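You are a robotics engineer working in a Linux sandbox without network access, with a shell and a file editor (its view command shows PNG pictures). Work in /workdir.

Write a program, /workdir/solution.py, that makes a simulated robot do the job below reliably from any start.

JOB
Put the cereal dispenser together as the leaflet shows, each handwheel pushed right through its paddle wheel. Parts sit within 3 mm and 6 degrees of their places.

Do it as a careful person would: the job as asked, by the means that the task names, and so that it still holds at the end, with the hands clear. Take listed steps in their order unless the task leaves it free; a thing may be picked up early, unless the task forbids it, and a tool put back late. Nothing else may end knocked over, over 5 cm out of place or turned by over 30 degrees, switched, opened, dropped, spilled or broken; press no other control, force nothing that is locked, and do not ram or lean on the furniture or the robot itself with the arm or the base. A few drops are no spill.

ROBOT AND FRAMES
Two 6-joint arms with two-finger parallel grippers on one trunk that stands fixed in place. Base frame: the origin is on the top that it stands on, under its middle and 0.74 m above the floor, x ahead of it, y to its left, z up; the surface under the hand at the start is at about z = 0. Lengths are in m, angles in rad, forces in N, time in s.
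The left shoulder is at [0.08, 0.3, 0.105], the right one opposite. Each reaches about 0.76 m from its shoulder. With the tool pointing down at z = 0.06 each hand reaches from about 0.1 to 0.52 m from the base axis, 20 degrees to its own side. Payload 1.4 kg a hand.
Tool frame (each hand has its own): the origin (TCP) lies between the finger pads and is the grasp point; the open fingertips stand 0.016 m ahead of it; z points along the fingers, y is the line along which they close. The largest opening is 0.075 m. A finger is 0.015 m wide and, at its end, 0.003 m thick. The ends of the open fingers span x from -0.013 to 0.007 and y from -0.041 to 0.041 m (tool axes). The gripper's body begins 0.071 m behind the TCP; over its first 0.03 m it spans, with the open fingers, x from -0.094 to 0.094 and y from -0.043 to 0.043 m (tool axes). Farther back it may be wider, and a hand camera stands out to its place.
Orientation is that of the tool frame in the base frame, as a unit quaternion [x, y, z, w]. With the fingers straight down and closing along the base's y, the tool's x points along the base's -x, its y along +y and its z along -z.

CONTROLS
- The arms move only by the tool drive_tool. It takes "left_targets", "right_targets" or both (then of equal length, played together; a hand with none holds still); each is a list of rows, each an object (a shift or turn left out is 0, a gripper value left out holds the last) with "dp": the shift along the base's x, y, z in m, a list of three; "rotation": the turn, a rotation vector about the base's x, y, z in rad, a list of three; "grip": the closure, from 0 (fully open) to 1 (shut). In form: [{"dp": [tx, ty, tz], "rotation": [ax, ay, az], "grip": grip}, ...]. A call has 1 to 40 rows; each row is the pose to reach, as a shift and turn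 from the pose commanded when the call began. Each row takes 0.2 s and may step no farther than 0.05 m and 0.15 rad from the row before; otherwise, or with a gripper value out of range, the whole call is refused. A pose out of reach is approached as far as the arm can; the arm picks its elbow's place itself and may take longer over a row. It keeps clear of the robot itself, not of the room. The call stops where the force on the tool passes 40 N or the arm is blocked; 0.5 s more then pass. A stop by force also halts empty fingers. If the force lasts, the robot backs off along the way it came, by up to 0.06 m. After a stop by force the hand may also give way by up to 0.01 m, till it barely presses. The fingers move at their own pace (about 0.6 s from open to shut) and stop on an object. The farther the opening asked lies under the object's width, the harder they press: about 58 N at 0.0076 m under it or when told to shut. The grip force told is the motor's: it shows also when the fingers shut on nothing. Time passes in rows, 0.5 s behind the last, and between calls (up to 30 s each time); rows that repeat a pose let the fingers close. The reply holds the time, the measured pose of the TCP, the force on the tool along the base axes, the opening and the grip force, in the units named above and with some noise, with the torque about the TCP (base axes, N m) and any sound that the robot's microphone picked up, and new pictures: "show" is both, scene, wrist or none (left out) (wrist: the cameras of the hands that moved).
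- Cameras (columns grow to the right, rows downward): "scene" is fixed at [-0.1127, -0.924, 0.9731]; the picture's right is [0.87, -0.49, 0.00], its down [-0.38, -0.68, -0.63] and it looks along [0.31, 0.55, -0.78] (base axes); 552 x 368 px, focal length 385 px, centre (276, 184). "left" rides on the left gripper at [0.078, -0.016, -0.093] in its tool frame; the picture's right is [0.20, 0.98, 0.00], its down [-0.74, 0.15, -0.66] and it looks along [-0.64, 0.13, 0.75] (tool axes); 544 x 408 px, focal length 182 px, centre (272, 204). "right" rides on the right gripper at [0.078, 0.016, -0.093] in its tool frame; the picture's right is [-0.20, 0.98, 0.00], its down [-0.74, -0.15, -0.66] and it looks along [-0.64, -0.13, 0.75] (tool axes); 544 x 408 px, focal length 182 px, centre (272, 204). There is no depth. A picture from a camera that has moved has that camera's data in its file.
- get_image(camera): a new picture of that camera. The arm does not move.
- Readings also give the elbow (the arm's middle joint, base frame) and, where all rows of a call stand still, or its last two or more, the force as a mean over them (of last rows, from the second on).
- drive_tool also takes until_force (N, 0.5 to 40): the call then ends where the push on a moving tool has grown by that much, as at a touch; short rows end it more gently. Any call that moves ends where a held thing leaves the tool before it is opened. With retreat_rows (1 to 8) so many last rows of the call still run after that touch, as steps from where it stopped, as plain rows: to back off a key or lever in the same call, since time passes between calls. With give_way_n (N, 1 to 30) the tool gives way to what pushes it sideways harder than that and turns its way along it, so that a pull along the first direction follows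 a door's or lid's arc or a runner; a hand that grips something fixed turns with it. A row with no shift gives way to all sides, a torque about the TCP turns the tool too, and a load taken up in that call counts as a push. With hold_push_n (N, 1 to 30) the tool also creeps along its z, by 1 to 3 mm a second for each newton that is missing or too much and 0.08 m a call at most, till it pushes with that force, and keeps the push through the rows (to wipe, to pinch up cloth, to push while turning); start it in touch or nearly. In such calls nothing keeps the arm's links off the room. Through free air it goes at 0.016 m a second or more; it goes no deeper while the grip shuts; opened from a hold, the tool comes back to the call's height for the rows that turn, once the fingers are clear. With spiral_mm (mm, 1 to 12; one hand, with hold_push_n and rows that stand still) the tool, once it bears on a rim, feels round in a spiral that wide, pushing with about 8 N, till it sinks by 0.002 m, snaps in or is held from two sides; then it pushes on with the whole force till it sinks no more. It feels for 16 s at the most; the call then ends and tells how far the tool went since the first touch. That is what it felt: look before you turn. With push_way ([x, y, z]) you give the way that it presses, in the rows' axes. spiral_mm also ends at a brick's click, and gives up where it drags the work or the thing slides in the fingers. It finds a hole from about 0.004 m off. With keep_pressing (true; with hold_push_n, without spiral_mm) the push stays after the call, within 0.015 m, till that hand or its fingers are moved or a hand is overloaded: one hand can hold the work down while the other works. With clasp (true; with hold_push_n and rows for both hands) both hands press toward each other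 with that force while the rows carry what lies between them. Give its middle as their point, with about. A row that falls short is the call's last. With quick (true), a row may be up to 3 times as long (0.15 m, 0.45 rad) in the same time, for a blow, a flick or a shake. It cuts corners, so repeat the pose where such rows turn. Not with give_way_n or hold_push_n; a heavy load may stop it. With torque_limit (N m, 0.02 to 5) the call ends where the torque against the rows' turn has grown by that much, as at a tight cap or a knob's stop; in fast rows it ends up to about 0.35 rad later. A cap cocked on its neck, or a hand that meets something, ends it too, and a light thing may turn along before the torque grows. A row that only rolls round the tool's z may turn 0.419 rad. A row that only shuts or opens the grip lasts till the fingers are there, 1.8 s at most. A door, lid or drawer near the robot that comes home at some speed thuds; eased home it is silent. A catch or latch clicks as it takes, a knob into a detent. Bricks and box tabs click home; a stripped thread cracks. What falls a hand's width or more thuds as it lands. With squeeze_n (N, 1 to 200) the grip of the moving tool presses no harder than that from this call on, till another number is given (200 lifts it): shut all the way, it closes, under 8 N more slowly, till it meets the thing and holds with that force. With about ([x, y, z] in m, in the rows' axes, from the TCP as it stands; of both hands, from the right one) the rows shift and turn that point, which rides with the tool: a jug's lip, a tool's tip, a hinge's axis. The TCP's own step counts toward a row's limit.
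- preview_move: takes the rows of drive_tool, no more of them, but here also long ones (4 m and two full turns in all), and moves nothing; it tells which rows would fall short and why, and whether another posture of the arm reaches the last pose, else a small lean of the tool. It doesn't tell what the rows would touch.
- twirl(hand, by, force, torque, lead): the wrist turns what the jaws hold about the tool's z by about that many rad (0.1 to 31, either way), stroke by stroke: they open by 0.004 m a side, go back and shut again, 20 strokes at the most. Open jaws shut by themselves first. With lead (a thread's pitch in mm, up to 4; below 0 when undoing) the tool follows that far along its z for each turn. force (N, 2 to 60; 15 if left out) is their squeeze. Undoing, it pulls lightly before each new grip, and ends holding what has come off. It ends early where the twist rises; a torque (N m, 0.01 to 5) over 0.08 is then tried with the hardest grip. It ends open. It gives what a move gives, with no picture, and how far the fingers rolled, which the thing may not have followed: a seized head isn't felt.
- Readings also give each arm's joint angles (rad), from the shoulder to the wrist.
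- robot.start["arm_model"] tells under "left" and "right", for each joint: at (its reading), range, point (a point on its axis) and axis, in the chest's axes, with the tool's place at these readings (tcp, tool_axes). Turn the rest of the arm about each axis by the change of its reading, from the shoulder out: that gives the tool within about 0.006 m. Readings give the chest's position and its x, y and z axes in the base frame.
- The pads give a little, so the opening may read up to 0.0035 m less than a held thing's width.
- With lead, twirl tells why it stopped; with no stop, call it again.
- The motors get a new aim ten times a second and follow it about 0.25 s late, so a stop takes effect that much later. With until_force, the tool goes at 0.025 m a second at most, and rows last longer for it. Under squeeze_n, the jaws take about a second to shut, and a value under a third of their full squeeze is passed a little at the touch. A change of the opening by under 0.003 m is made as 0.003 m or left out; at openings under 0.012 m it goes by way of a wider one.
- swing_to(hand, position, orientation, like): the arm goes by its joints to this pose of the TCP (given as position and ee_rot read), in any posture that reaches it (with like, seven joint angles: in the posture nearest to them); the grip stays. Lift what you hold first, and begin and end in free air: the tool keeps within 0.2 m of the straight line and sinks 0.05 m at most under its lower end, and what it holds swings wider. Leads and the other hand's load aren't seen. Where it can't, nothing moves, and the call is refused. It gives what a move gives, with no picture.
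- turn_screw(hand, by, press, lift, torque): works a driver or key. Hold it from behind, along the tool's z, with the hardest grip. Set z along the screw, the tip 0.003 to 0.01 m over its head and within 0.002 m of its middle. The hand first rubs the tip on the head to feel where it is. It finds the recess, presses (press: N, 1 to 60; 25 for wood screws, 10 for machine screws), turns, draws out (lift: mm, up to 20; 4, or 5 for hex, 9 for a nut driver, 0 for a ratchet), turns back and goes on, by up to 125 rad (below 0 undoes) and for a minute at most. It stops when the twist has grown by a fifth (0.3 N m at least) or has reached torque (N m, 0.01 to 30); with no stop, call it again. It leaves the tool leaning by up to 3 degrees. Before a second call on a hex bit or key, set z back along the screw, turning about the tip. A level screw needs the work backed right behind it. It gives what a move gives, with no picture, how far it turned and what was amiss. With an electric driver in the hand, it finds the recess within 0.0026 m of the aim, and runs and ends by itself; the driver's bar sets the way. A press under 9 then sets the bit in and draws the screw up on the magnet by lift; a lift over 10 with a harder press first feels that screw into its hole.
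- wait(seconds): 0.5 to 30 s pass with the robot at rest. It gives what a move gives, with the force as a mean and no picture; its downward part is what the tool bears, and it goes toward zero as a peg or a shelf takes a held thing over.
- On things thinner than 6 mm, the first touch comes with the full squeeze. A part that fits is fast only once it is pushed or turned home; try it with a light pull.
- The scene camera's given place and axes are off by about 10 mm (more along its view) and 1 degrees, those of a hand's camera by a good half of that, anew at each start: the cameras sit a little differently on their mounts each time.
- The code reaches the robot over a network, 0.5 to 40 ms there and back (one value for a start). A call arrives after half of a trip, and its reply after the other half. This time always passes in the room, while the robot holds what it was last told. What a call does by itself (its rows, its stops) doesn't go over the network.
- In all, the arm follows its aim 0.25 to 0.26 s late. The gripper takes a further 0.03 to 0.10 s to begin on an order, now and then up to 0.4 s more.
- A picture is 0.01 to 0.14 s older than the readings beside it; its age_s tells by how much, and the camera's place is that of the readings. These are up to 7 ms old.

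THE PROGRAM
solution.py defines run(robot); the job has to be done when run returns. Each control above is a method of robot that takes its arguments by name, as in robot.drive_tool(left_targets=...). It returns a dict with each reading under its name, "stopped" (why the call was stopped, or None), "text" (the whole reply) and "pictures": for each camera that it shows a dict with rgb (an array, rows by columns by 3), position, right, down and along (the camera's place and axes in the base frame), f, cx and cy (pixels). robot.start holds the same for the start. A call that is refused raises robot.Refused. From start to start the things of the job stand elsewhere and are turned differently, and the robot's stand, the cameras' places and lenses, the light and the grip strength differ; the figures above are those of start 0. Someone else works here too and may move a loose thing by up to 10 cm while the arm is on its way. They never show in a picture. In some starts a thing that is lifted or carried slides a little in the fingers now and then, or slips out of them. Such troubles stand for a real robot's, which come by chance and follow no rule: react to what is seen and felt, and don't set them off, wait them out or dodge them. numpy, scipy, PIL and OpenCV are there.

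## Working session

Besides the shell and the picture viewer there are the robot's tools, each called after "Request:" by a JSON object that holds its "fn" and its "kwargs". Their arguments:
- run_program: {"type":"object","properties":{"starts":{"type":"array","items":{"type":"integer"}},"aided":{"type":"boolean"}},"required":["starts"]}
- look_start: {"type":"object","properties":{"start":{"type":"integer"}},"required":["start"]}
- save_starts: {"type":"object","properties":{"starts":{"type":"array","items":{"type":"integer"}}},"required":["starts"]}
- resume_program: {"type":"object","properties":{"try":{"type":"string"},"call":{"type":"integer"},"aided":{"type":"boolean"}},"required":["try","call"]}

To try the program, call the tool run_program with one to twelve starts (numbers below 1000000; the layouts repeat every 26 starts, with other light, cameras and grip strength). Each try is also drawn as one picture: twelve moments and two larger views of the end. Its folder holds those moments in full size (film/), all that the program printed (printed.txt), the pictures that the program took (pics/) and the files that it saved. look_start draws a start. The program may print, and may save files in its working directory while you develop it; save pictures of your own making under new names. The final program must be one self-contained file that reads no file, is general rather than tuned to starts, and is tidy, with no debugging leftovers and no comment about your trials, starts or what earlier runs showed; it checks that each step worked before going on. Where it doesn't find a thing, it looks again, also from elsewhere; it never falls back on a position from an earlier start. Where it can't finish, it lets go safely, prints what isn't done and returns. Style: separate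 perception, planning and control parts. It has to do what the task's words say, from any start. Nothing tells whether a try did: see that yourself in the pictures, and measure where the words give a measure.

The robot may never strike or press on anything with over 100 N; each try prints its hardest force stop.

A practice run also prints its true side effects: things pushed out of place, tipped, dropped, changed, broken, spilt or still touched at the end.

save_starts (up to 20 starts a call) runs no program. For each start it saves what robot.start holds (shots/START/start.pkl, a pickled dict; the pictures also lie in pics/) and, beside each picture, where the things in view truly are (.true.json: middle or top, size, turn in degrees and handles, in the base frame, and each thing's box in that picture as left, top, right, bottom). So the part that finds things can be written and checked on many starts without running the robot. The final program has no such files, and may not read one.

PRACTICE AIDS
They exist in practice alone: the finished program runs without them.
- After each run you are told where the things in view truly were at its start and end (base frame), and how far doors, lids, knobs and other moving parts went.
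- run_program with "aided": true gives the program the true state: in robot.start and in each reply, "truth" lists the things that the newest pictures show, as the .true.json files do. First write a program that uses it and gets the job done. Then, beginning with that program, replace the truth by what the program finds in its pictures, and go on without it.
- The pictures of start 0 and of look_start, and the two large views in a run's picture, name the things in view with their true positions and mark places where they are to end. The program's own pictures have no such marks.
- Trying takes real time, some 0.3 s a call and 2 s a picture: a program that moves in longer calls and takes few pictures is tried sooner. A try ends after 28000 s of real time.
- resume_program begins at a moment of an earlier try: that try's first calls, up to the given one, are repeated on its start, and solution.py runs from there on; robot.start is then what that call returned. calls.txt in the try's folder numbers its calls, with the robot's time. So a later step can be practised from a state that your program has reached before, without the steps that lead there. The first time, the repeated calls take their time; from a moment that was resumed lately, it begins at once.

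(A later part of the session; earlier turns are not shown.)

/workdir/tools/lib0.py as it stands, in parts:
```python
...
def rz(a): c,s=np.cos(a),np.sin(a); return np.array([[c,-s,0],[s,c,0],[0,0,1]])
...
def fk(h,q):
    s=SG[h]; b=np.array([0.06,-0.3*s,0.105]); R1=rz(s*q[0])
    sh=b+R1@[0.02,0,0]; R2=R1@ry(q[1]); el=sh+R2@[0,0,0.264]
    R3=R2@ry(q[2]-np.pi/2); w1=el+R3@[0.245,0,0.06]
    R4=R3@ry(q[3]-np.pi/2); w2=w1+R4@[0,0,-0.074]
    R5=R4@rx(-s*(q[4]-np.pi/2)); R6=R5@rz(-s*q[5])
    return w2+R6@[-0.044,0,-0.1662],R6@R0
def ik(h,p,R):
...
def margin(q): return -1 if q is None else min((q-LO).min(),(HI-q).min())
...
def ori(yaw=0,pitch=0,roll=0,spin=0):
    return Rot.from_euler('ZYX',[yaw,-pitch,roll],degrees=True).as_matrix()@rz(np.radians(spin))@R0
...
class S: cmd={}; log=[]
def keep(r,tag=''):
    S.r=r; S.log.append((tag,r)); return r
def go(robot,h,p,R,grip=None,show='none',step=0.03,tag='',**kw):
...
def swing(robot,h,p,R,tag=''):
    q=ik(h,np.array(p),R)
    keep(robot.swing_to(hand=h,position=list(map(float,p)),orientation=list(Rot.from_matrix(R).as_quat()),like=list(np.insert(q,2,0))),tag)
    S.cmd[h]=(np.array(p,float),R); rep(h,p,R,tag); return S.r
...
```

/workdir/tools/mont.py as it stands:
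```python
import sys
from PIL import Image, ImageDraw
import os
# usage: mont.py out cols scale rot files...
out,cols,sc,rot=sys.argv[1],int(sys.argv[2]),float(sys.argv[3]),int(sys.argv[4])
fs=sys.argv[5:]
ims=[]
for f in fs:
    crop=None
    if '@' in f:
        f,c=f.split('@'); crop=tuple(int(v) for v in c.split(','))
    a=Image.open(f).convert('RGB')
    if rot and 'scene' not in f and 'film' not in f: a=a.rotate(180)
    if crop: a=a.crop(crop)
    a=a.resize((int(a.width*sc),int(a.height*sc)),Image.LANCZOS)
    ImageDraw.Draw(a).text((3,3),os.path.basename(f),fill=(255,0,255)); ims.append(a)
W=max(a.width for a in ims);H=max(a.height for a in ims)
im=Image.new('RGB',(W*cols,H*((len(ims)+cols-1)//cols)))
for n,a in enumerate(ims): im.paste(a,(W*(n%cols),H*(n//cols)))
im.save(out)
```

```bash
cd /workdir; cat > solution.py <<'E'
import sys; sys.path.insert(0,'/workdir/tools')
from lib0 import *
def shot(robot,h,p,R,tag):
    p=np.array(p,float)
    if margin(ik(h,p,R))<0.01: print('skip',tag); return
    try: swing(robot,h,p,R,tag)
    except robot.Refused as e: print('refused',tag,e); return
    keep(robot.get_image(camera=h),tag)
def run(robot):
    keep(robot.start)
    # leaflet plane
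    yaw=np.radians(4); n=rz(yaw)@np.array([-np.sin(np.radians(54)),0,np.cos(np.radians(54))]); u=rz(yaw)@np.array([np.cos(np.radians(54)),0,np.sin(np.radians(54))]); v=rz(yaw)@np.array([0,1,0])
    c=np.array([0.565,0.104,0.133])
    go(robot,'left',[0.38,0.29,0.2],ori(0,30))
    for a,b in [(0.09,0.15),(0.09,0.05),(0.09,-0.05),(0.09,-0.15),(0.01,-0.15),(0.01,-0.05),(0.01,0.05),(0.01,0.15),(-0.07,0.1),(-0.07,-0.05)]:
        t=c+a*u+b*v
        R=ori(-8,45); p=t+n*0.03+u*0.045
        go(robot,'left',p,R,show='wrist',tag='leaf')
    go(robot,'left',[0.36,0.25,0.2],ori(0,30))
    for x,y,sp in [(0.40,0.16,0),(0.30,0.175,0),(0.2,0.19,0),(0.28,0.18,80),(0.36,0.16,80),(0.2,0.19,80)]:
        shot(robot,'left',[x,y,0.07],ori(0,0,0,sp),'bridge')
    go(robot,'left',[0.3,0.3,0.15],ori(0,10))
    h='right'
    go(robot,h,[0.38,-0.3,0.2],ori(0,20))
    for x,y,z,yaw,pit,sp in [(0.33,-0.31,0.12,0,10,0),(0.3,-0.31,0.08,0,20,0),(0.32,-0.2,0.17,25,20,0),(0.32,-0.42,0.17,-25,20,0),(0.27,-0.36,0.15,0,10,-90),(0.27,-0.26,0.15,0,10,90),
        (0.27,-0.36,0.2,0,20,-90),
        (0.15,-0.5,0.1,-67,0,0),(0.15,-0.51,0.11,-67,10,0),(0.16,-0.48,0.1,-67,0,67),(0.12,-0.48,0.1,-67,0,-100),(0.136,-0.46,0.1,-67,0,112),
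        (0.18,-0.6,0.06,-67,0,0),(0.19,-0.593,0.06,-67,0,90),(0.17,-0.593,0.06,-67,0,-90),(0.18,-0.6,0.06,-67,30,0),
        (0.22,-0.67,0.06,-67,0,0),(0.23,-0.662,0.06,-67,0,67),(0.2,-0.662,0.06,-67,0,-110),
        (0.396,-0.609,0.07,-45,20,0),(0.34,-0.72,0.07,-55,30,0),(0.3,-0.6,0.2,-45,30,0),
        (0.45,-0.42,0.17,-15,20,0),(0.48,-0.43,0.19,-15,30,0),(0.436,-0.43,0.17,-15,20,-80),(0.38,-0.40,0.19,-15,45,0)]:
        shot(robot,h,[x,y,z],ori(yaw,pit,0,sp),'v')
    pickle.dump(S.log,open('log.pkl','wb'))
E
```

```text
(no output)
```

Request:
{"fn": "run_program", "kwargs": {"starts": [0], "aided": true}}

```text
start 0: the program ran to its end; ended at 64 s after 78 calls; force stops 0; side effects: none; picture: runs/005_start0/film.png
truly, at the start (base frame, m): dispenser stand middle [0.274, -0.309, 0.065], turned -90.0 degrees; crumb tray middle [0.34, -0.752, 0.01], turned 3.0 degrees; dispenser bridge middle [0.278, 0.175, 0.006], turned -12.0 degrees; dispenser chute middle [0.095, -0.132, 0.033], turned -93.0 degrees; paddle wheel middle [0.121, -0.037, 0.019], turned -99.0 degrees; orange handwheel middle [0.217, 0.062, 0.017], turned -90.0 degrees; cereal hopper middle [0.371, -0.089, 0.065], turned -103.0 degrees; orange hopper lid middle [0.34, 0.041, 0.016], turned -88.0 degrees; dispenser chute middle [0.136, -0.48, 0.033], turned -67.0 degrees; paddle wheel middle [0.18, -0.593, 0.019], turned -53.0 degrees; green handwheel middle [0.217, -0.662, 0.017], turned -90.0 degrees; cereal hopper middle [0.436, -0.412, 0.065], turned -97.0 degrees; green hopper lid middle [0.396, -0.609, 0.016], turned -84.0 degrees; dispenser leaflet middle [0.581, 0.105, 0.133], turned -86.0 degrees; card deck middle [0.585, 0.62, 0.01], turned -83.0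 degrees
truly, at the end (base frame, m): dispenser stand middle [0.248, -0.241, 0.065], turned -90.0 degrees; crumb tray middle [0.34, -0.752, 0.01], turned 3.0 degrees; dispenser bridge middle [0.278, 0.175, 0.006], turned -12.0 degrees; paddle wheel middle [0.121, -0.037, 0.019], turned -99.0 degrees; cereal hopper middle [0.371, -0.089, 0.065], turned -103.0 degrees; dispenser chute middle [0.136, -0.48, 0.033], turned -67.0 degrees; paddle wheel middle [0.182, -0.58, 0.019], turned -56.0 degrees; green handwheel middle [0.19, -0.639, 0.017], turned -128.0 degrees; cereal hopper middle [0.436, -0.412, 0.065], turned -97.0 degrees; green hopper lid middle [0.396, -0.609, 0.016], turned -84.0 degrees; dispenser leaflet middle [0.581, 0.105, 0.133], turned -86.0 degrees; card deck middle [0.585, 0.62, 0.01], turned -83.0 degrees
[3.1, -0.2, 1.1]
 left [0.3  0.3  0.15] err [ 1.   0.3 -1.5] [ 0.9 -0.9  0.4] None [-4.5, -1.4, -4.0]
 right [ 0.38 -0.3   0.2 ] err [-2.1  5.4 -1. ] [ 1.1  1.2 -0. ] None [5.1, 0.6, 4.0]
v right [ 0.33 -0.31  0.12] err [-5.3  4.9 -3.8] [ 0.7  3.2 -0.3] None [5.5, 1.4, 1.6]
v right [ 0.3  -0.31  0.08] err [-10.7   3.6   0. ] [ 0.5  3.3 -0.3] None [2.8, 1.4, 3.9]
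v right [ 0.32 -0.2   0.17] err [7.1 4.2 2.1] [ 1.5 -2.7 -0.7] None [-4.5, -1.5, -2.9]
v right [ 0.32 -0.42  0.17] err [-1.2  1.6 -1.9] [-0.2 -0.4  1.1] None [-4.2, 2.1, -4.1]
v right [ 0.27 -0.36  0.15] err [ 3.4 -5.5  0. ] [-2.4 -0.5  4.4] None [3.7, -0.6, 1.1]
v right [ 0.27 -0.26  0.15] err [ 2.9  6.1 -0.8] [ 2.2 -0.1 -4.1] None [2.6, 0.3, 1.3]
v right [ 0.27 -0.36  0.2 ] err [ -2.1  -4.9 -10.6] [-2.3  1.4  3.6] None [0.5, 0.4, -3.0]
v right [ 0.15 -0.5   0.1 ] err [5.9 4.2 5.3] [ 0.4 -1.  -3.9] None [0.4, 0.3, 1.8]
v right [ 0.15 -0.51  0.11] err [3.  4.9 2.5] [ 1.8 -0.1 -0.3] None [2.8, -2.5, 3.6]
v right [ 0.16 -0.48  0.1 ] err [ 6.4 -3.5  0.6] [-0.6 -1.5 -4.4] None [1.6, -3.4, 2.0]
v right [ 0.12 -0.48  0.1 ] err [ 3.5 -4.3  1.3] [-1.1 -0.8  4.5] None [1.5, -3.6, 1.6]
v right [ 0.136 -0.46   0.1  ] err [ 3.6 -3.6  1.3] [-0.3 -1.3 -4.1] None [1.0, -3.5, 2.6]
v right [ 0.18 -0.6   0.06] err [-3.5  7.1  1.1] [ 1.3 -0.3  4.5] None [-1.2, 4.2, -1.7]
v right [ 0.19  -0.593  0.06 ] err [-2.1  4.7 -3.9] [ 1.8  0.4 -4.7] None [2.7, -4.7, 0.7]
v right [ 0.17  -0.593  0.06 ] err [ 2.9  4.4 -3.3] [ 1.7 -0.4  4.1] None [2.0, -5.8, 0.5]
v right [ 0.18 -0.6   0.06] err [-2.8  5.8 -4.2] [ 3.3 -0.8 -4.3] None [1.6, -5.7, 1.3]
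v right [ 0.22 -0.67  0.06] err [ 1.1 -5.8  2.3] [-2.1 -1.5  0.1] None [-3.5, 9.3, -2.2]
v right [ 0.23  -0.662  0.06 ] err [ 0.1  6.1 -7.2] [ 2.2  0.7 -4.4] None [4.3, -7.5, 1.5]
v right [ 0.2   -0.662  0.06 ] err [ 2.9  6.1 -7.1] [ 2.2 -0.2  3.9] None [3.3, -7.2, 0.5]
v right [ 0.396 -0.609  0.07 ] err [-0.9 13.7  3.2] [ 2.3 -0.8 -3.2] None [-4.2, 5.4, -2.9]
v right [ 0.34 -0.72  0.07] err [-13.6   6.3   1.9] [ 1.6  1.1 -2.1] None [-6.1, 6.7, -1.3]
v right [ 0.3 -0.6  0.2] err [  5.5 -13.1  23.5] [-5.1 -3.5 -1.9] None [-0.4, -0.6, 3.3]
v right [ 0.45 -0.42  0.17] err [3.6 6.3 0.6] [ 0.6 -1.7  1.7] None [-7.1, 2.6, -3.8]
v right [ 0.48 -0.43  0.19] err [ -8.2   7.5 -10.6] [1.3 3.2 1.2] None [-1.8, 1.5, -1.8]
v right [ 0.436 -0.43   0.17 ] err [ 3.3 -5.5 -6.4] [-2.7  0.6  3.8] None [6.5, -3.5, 3.4]
v right [ 0.38 -0.4   0.19] err [-5.4  3.2 -1.1] [ 3.8  1.2 -3.2] None [2.0, -1.5, 2.4]
```

```bash
cd /workdir; python3 - <<'E'
import pickle,glob
L=pickle.load(open('runs/005_start0/log.pkl','rb'))
prev={}
for i,(tag,r) in enumerate(L):
    for t in r.get('truth',[]):
        k=t['name']+('L' if t['centre'][1]>-0.3 and 'stand' not in t['name'] else '')
        v=(t['centre'],t['yaw'])
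        if k in prev and prev[k]!=v: print(i,tag,r.get('t'),r.get('right_position'),k,prev[k],'->',v)
        prev[k]=v
E
ls runs/005_start0/pics/*.png | xargs -n1 basename | tr '\n' ' '; P=$(ls runs/005_start0/pics/*_left.png | sed -n 2,11p); python3 tools/mont.py view/a.png 3 1 1 $P
```

```text
27 v 32.7 [0.3247, -0.3051, 0.1162] dispenser stand ([0.274, -0.309, 0.065], -90.0) -> ([0.266, -0.287, 0.065], -90.0)
28 v None None dispenser stand ([0.266, -0.287, 0.065], -90.0) -> ([0.263, -0.28, 0.065], -90.0)
29 v 33.7 [0.2893, -0.3064, 0.08] dispenser stand ([0.263, -0.28, 0.065], -90.0) -> ([0.248, -0.241, 0.065], -90.0)
55 v 51.0 [0.1729, -0.5886, 0.0567] paddle wheel ([0.18, -0.593, 0.019], -53.0) -> ([0.179, -0.595, 0.019], -55.0)
61 v 54.9 [0.2301, -0.6559, 0.0528] green handwheel ([0.217, -0.662, 0.017], -90.0) -> ([0.218, -0.662, 0.017], -93.0)
62 v None None green handwheel ([0.218, -0.662, 0.017], -93.0) -> ([0.218, -0.661, 0.017], -93.0)
63 v 56.6 [0.2029, -0.6559, 0.0529] paddle wheel ([0.179, -0.595, 0.019], -55.0) -> ([0.182, -0.58, 0.019], -56.0)
63 v 56.6 [0.2029, -0.6559, 0.0529] green handwheel ([0.218, -0.661, 0.017], -93.0) -> ([0.19, -0.639, 0.017], -128.0)
000_left.png 000_right.png 000_scene.png 002_left.png 003_left.png 004_left.png 006_left.png 007_left.png 008_left.png 009_left.png 011_left.png 012_left.png 013_left.png 017_left.png 020_left.png 022_left.png 024_left.png 026_left.png 028_left.png 033_right.png 035_right.png 037_right.png 040_right.png 042_right.png 044_right.png 046_right.png 049_right.png 051_right.png 053_right.png 055_right.png 058_right.png 060_right.png 062_right.png 064_right.png 067_right.png 069_right.png 071_right.png 073_right.png 076_right.png 078_right.png 080_right.png 082_right.png 084_right.png 087_right.png 089_right.png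 
```

View /workdir/view/a.png

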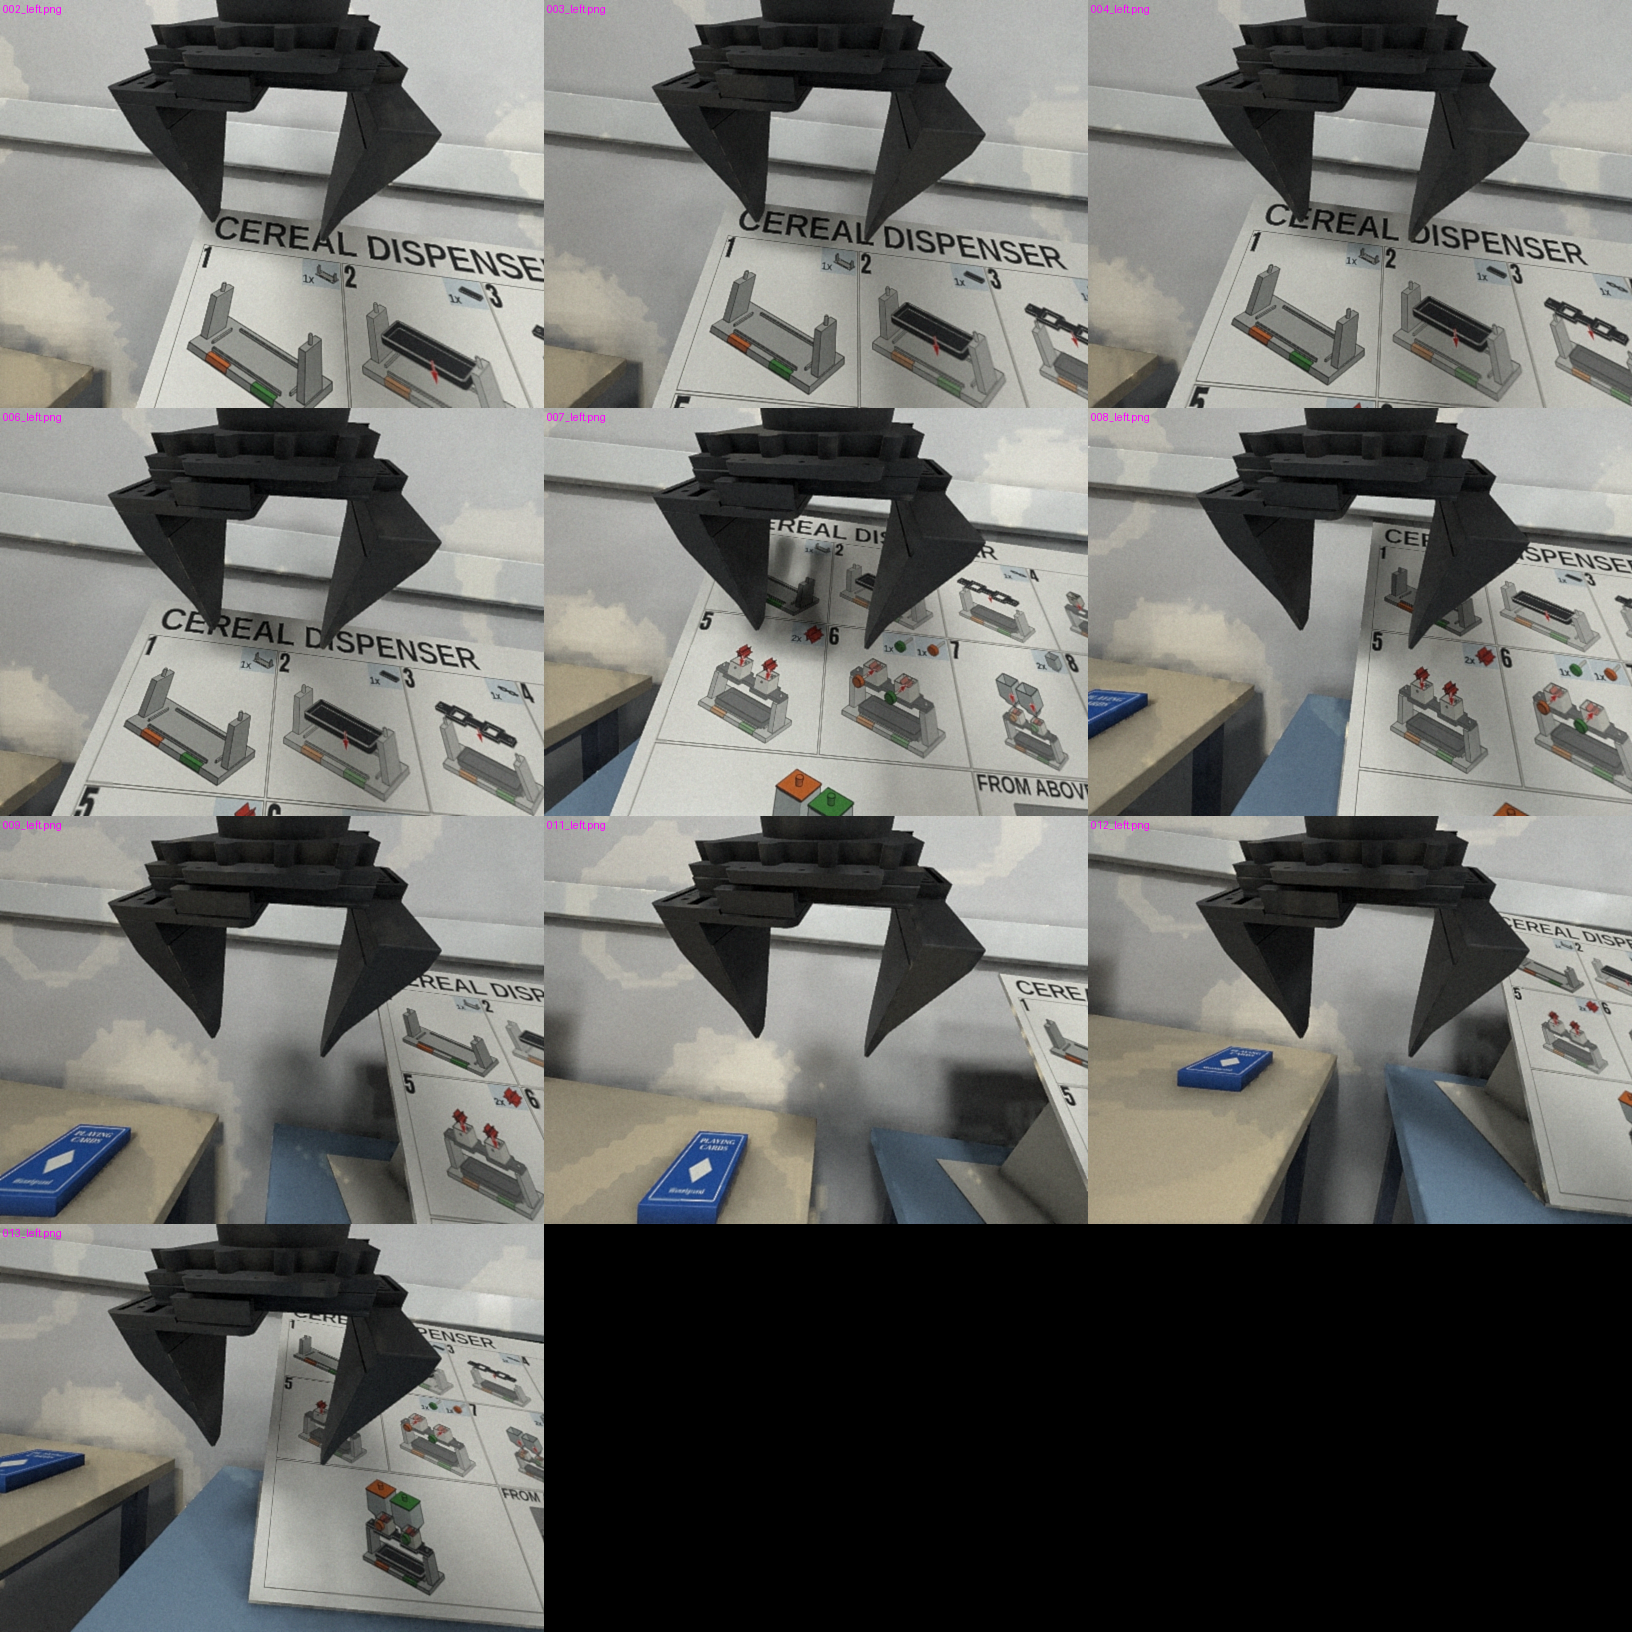

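```bash
cd /workdir; head -14 runs/005_start0/printed.txt | cut -c1-220; D=runs/005_start0/pics; python3 tools/mont.py view/a.png 3 1 1 $D/0{17,22,24}_left.png $D/0{33,35,37,40,42,44}_right.png;  python3 tools/mont.py view/b.png 3 2 1 $D/0{49,51,53,55,58,60}_right.png@140,130,420,408 $D/0{62,64,67}_right.png@140,130,420,408
```

```text
 left [0.38 0.29 0.2 ] err [-0.9  0.4 -3.4] [-0.3  1.5 -0.6] None [4.9, 1.2, 3.8]
leaf left [0.609 0.257 0.26 ] err [-15.5   7.2   6. ] [ 0.1 -1.5  2.2] None [-6.1, 0.5, -2.3]
leaf left [0.616 0.158 0.26 ] err [-26.2  88.3   4.3] [ 0.1 -0.8  0.2] None [-3.4, 1.0, 0.3]
leaf left [0.623 0.058 0.26 ] err [-33.4 174.2   2.1] [-0.4 -0.5 -0.2] None [-2.4, 1.3, 0.9]
leaf left [ 0.63  -0.042  0.26 ] err [-42.2 262.3   2.3] [-0.5 -0.5 -0.2] None [-1.9, 1.0, 0.4]
leaf left [ 0.584 -0.045  0.195] err [-41.7 264.  -24.6] [0.3 3.5 0.1] None [8.9, -0.4, 3.0]
leaf left [0.577 0.055 0.195] err [-36.6 264.3 -21.1] [0.1 2.9 1.6] None [7.6, 0.2, 3.1]
leaf left [0.57  0.154 0.195] err [-41.2 264.3  -5. ] [ 0.6 -0.2  1.5] None [-7.7, -3.0, -3.7]
leaf left [0.563 0.254 0.195] err [-42.7 262.4  -3.6] [0.9 0.1 1.6] None [-7.6, -5.5, -4.4]
leaf left [0.519 0.201 0.13 ] err [-42.5 261.7 -22. ] [-1.2  2.8 -0. ] None [6.1, 3.8, 2.2]
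leaf left [0.53  0.051 0.13 ] err [-40.8 261.3 -19.5] [-0.3  3.  -0.4] None [6.4, 1.5, 1.3]
 left [0.36 0.25 0.2 ] err [-43.  263.6 -10. ] [1.1 0.6 1.1] None [-1.9, -4.9, -4.5]
bridge left [0.4  0.16 0.07] err [-1.9 -6.4  1.9] [-2.1 -0.6 -2.9] None [-7.1, 2.8, -2.6]
bridge left [0.3   0.175 0.07 ] err [-4.7  2.5  0.5] [ 0.2  2.6 -0.6] None [5.0, -1.6, 1.0]
```

View /workdir/view/a.png

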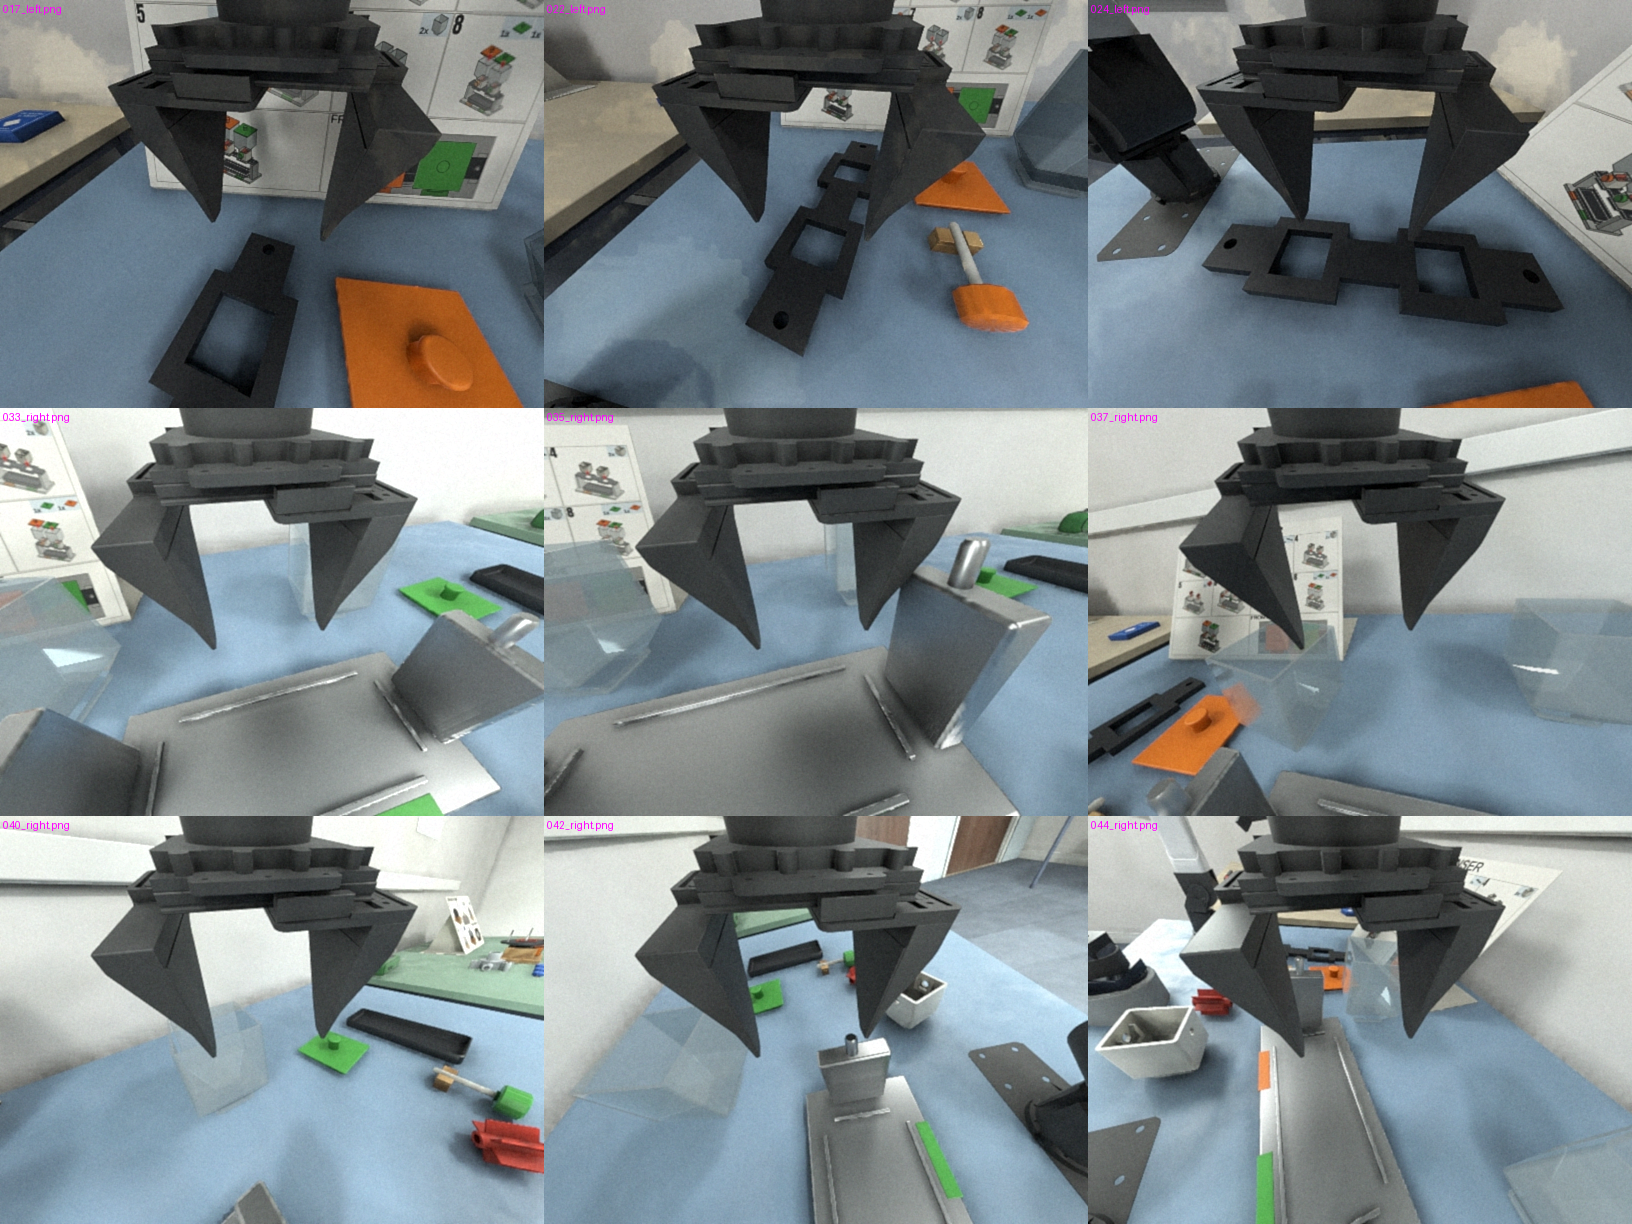

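View /workdir/view/b.png

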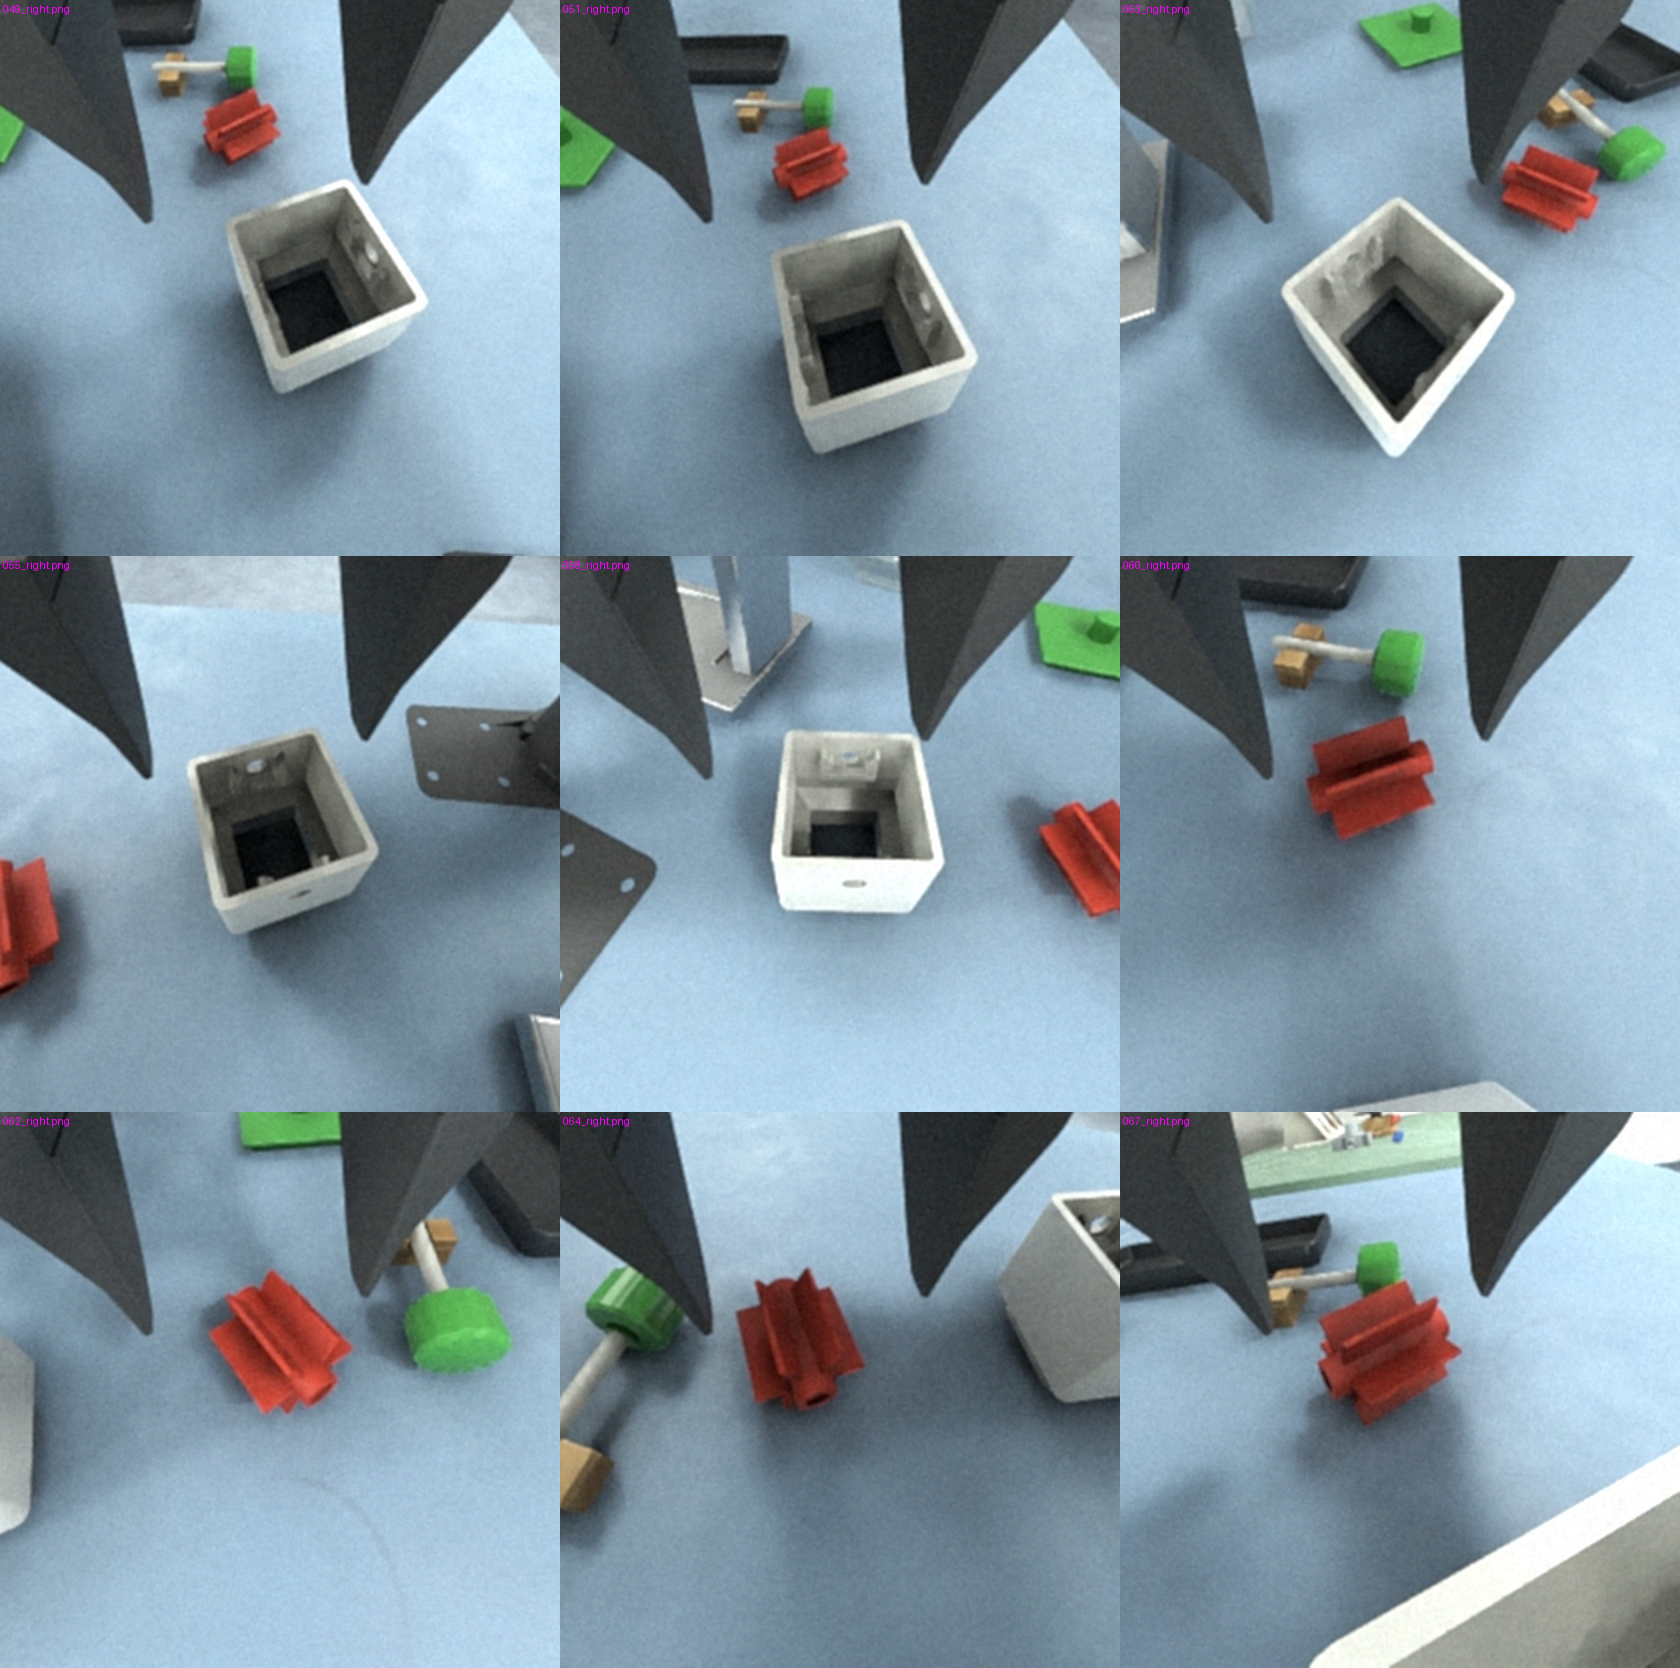

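```bash
cd /workdir; D=runs/005_start0/pics; python3 tools/mont.py view/b.png 3 1.5 1 $D/0{69,71,76,78,82,84,87,89,80}_right.png@100,110,470,408
```

```text
(no output)
```

View /workdir/view/b.png

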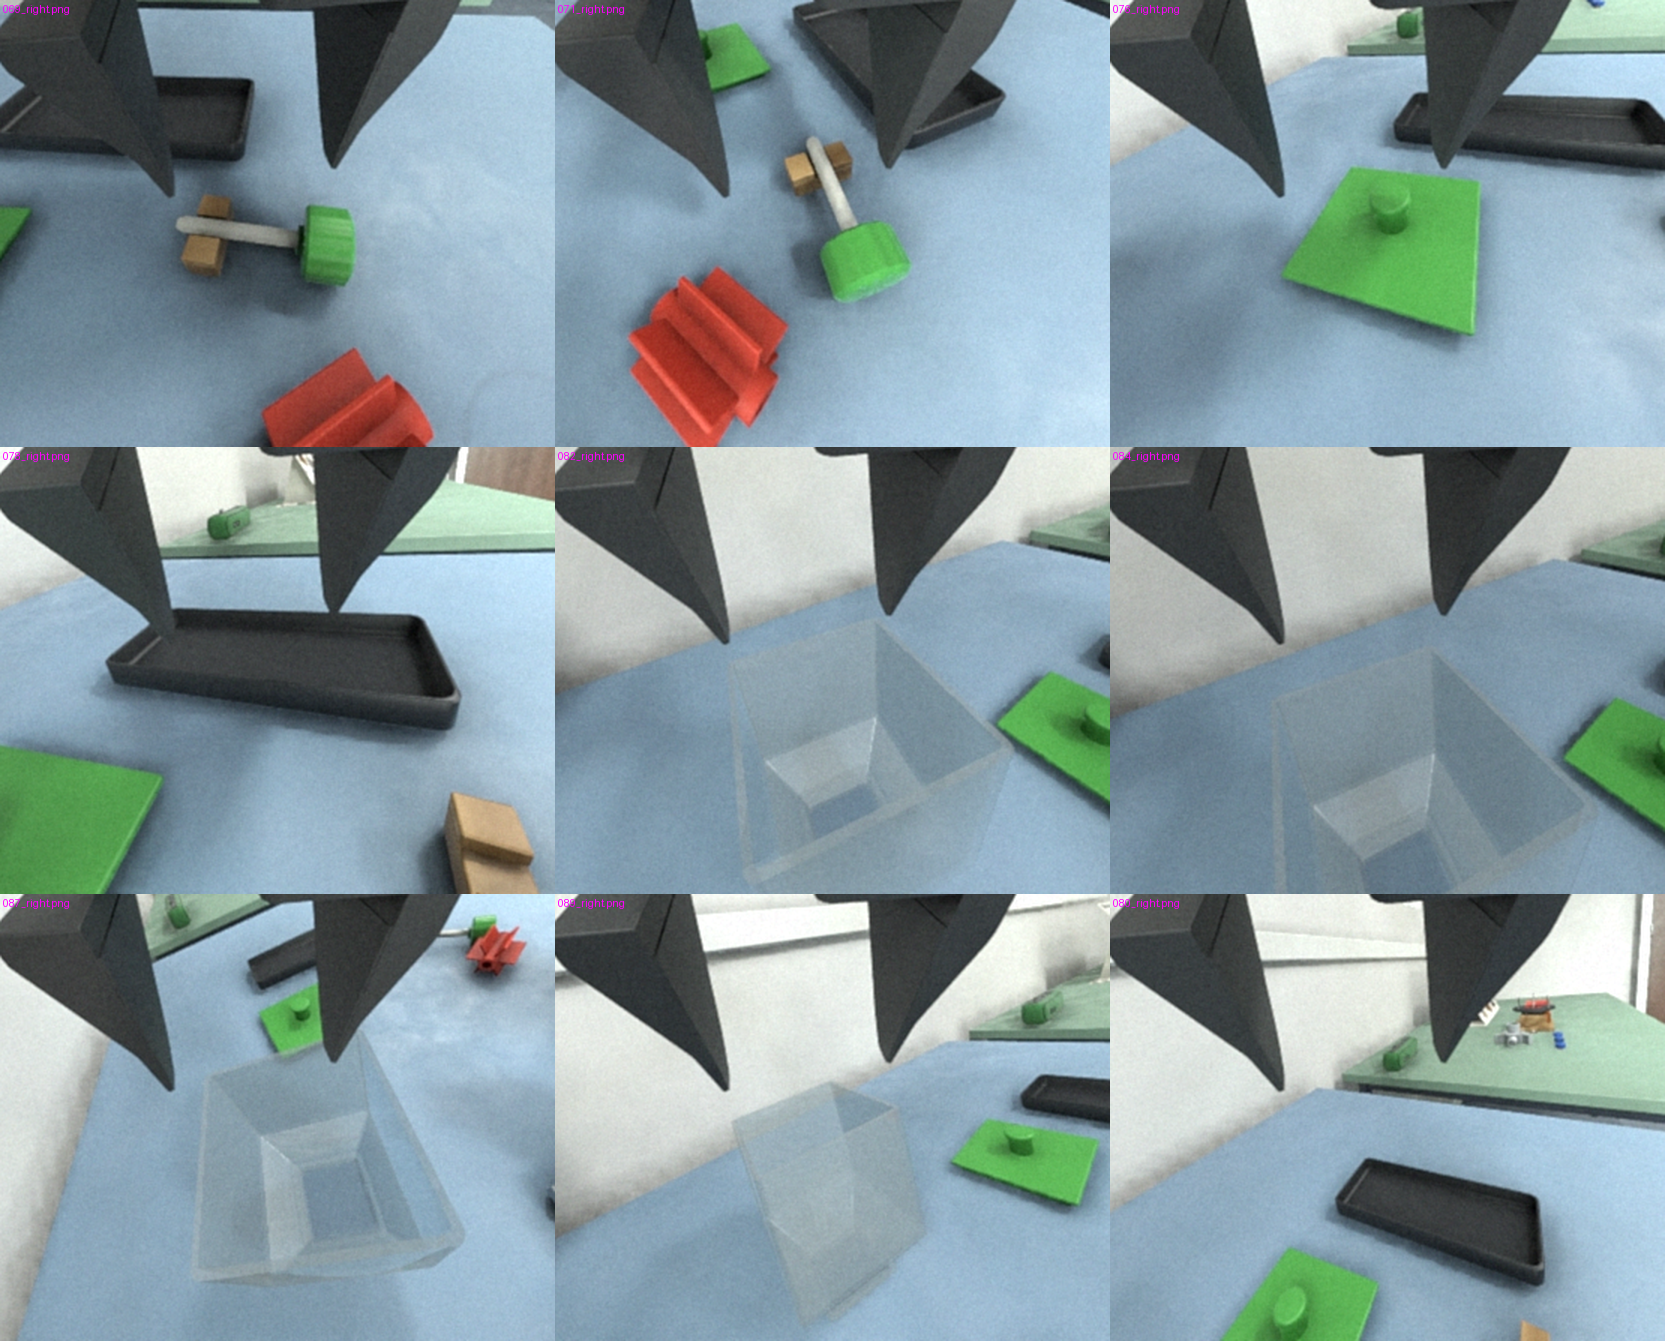

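```bash
cd /workdir
cat > solution.py <<'E'
import sys; sys.path.insert(0,'/workdir/tools')
from lib0 import *
def goq(robot,h,q,tag,show='none',n=1,hold=1):
    p,R=fk(h,q); p0,Rr=S.cmd[h]
    dp=p-p0; rv=Rot.from_matrix(R@Rr.T).as_rotvec()
    n=max(n,int(max(np.linalg.norm(dp)/0.03,np.linalg.norm(rv)/0.12))+1)
    rows=[{'dp':list(dp*(i+1)/n),'rotation':list(rv*(i+1)/n)} for i in range(n)]
    rows+=[rows[-1]]*hold
    r=robot.drive_tool(**{h+'_targets':rows},show=show); r['qc']=q.copy(); keep(r,tag); S.cmd[h]=(p,R)
def shot(robot,h,p,R,tag,cam=None):
    p=np.array(p,float)
    if margin(ik(h,p,R))<0.01: print('skip',tag); return
    try: swing(robot,h,p,R,tag)
    except robot.Refused as e: print('refused',tag,e); return
    keep(robot.get_image(camera=cam or h),tag)
def run(robot):
    keep(robot.start); h='right'
    go(robot,h,[0.36,-0.3,0.19],ori(0,15))
    p=np.array([0.3,-0.3,0.175]);R=ori(0,15)
    swing(robot,h,p,R); q0=ik(h,p,R)
    for j in range(6):
        amp=[1.6,1.6,1.6,5,5,8][j]
        for k,a in enumerate([0.25,0.5,0.75,1,1.25,1.3,1.35,1.4,1.5,1,0.5,0.25,0,-0.25,-0.5,-0.75,-1,-1.25,-1.5,0]):
            q=q0.copy(); q[j]+=np.radians(a*amp)
            goq(robot,h,q,f'j{j}',show='wrist' if k in(4,8,14,16,18) else 'none')
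    swing(robot,'right',[0.3,-0.10,0.24],ori(40,30))
    shot(robot,'left',[0.25,0.12,0.23],ori(-80,45),'grip')
    for sp in (-110,-80,-40,0,40,80,110):
        shot(robot,'right',[0.26,-0.06,0.21],ori(50,22,0,sp),'grip','left')
    pickle.dump(S.log,open('log.pkl','wb'))
E
```

```text
(no output)
```

Request:
{"fn": "run_program", "kwargs": {"starts": [5], "aided": true}}

```text
start 5: the program ran to its end; ended at 126 s after 139 calls; force stops 0; side effects: none; picture: runs/006_start5/film.png
truly, at the start (base frame, m): dispenser stand middle [0.236, -0.309, 0.065], turned -87.0 degrees; crumb tray middle [0.203, -0.764, 0.01], turned 6.0 degrees; dispenser bridge middle [0.209, 0.175, 0.006], turned 1.0 degrees; dispenser chute middle [0.119, -0.108, 0.033], turned -125.0 degrees; paddle wheel middle [0.244, -0.086, 0.019], turned -96.0 degrees; orange handwheel middle [0.217, 0.062, 0.017], turned -90.0 degrees; cereal hopper middle [0.371, -0.084, 0.065], turned -76.0 degrees; orange hopper lid middle [0.377, 0.045, 0.016], turned -96.0 degrees; dispenser chute middle [0.101, -0.439, 0.033], turned -98.0 degrees; paddle wheel middle [0.183, -0.498, 0.019], turned -114.0 degrees; green handwheel middle [0.217, -0.662, 0.017], turned -90.0 degrees; cereal hopper middle [0.458, -0.467, 0.065], turned -66.0 degrees; green hopper lid middle [0.344, -0.624, 0.016], turned -104.0 degrees; dispenser leaflet middle [0.591, 0.028, 0.133], turned -85.0 degrees; card deck middle [0.585, 0.62, 0.01], turned -83.0 degrees
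truly, at the end (base frame, m): dispenser stand middle [0.236, -0.309, 0.065], turned -87.0 degrees; crumb tray middle [0.203, -0.764, 0.01], turned 6.0 degrees; dispenser bridge middle [0.209, 0.175, 0.006], turned 1.0 degrees; dispenser chute middle [0.119, -0.108, 0.033], turned -125.0 degrees; paddle wheel middle [0.244, -0.086, 0.019], turned -96.0 degrees; orange handwheel middle [0.217, 0.062, 0.017], turned -90.0 degrees; cereal hopper middle [0.371, -0.084, 0.065], turned -76.0 degrees; orange hopper lid middle [0.377, 0.045, 0.016], turned -96.0 degrees; dispenser chute middle [0.101, -0.439, 0.033], turned -98.0 degrees; paddle wheel middle [0.183, -0.498, 0.019], turned -114.0 degrees; green handwheel middle [0.217, -0.662, 0.017], turned -90.0 degrees; cereal hopper middle [0.458, -0.467, 0.065], turned -66.0 degrees; green hopper lid middle [0.344, -0.624, 0.016], turned -104.0 degrees; dispenser leaflet middle [0.591, 0.028, 0.133], turned -85.0 degrees
 right [ 0.36 -0.3   0.19] err [-2.6  5.   1.8] [ 0.9  1.1 -0.1] None [4.6, 0.3, 4.3]
 right [ 0.3   -0.3    0.175] err [-3.7  4.7  3.2] [ 0.9  1.4 -0.1] None [2.9, 1.1, 3.7]
 right [ 0.3  -0.1   0.24] err [-7.4 -5.  -3.2] [-0.5  1.   0.9] None [-3.7, -4.5, -5.7]
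grip left [0.25 0.12 0.23] err [-3.7  7.8 -0.4] [1.7 2.3 3.3] None [1.5, 0.9, 3.2]
grip right [ 0.26 -0.06  0.21] err [ 0.3 -6.  -4.2] [-2.8 -0.7  3.7] None [4.7, 2.5, 3.4]
grip right [ 0.26 -0.06  0.21] err [ 0.2 -5.1 -4.3] [-0.3  1.2 -4.2] None [-2.7, -2.7, -5.2]
grip right [ 0.26 -0.06  0.21] err [ 0.5  2.7 -0.4] [ 1.8  0.9 -4. ] None [-2.9, -4.3, -4.8]
grip right [ 0.26 -0.06  0.21] err [-2.6  3.7 -0.9] [ 2.5  1.5 -3.5] None [-2.9, -5.3, -6.3]
grip right [ 0.26 -0.06  0.21] err [-0.6  6.5 -0.4] [ 2.1  1.7 -3.4] None [2.8, 2.7, 3.5]
grip right [ 0.26 -0.06  0.21] err [-2.2  1.4 -1.9] [ 0.9  2.6 -3.6] None [3.6, 4.1, 4.5]
grip right [ 0.26 -0.06  0.21] err [-2.6 -3.8 -3. ] [ 0.1  2.7 -3.6] None [2.6, 3.0, 4.3]
```

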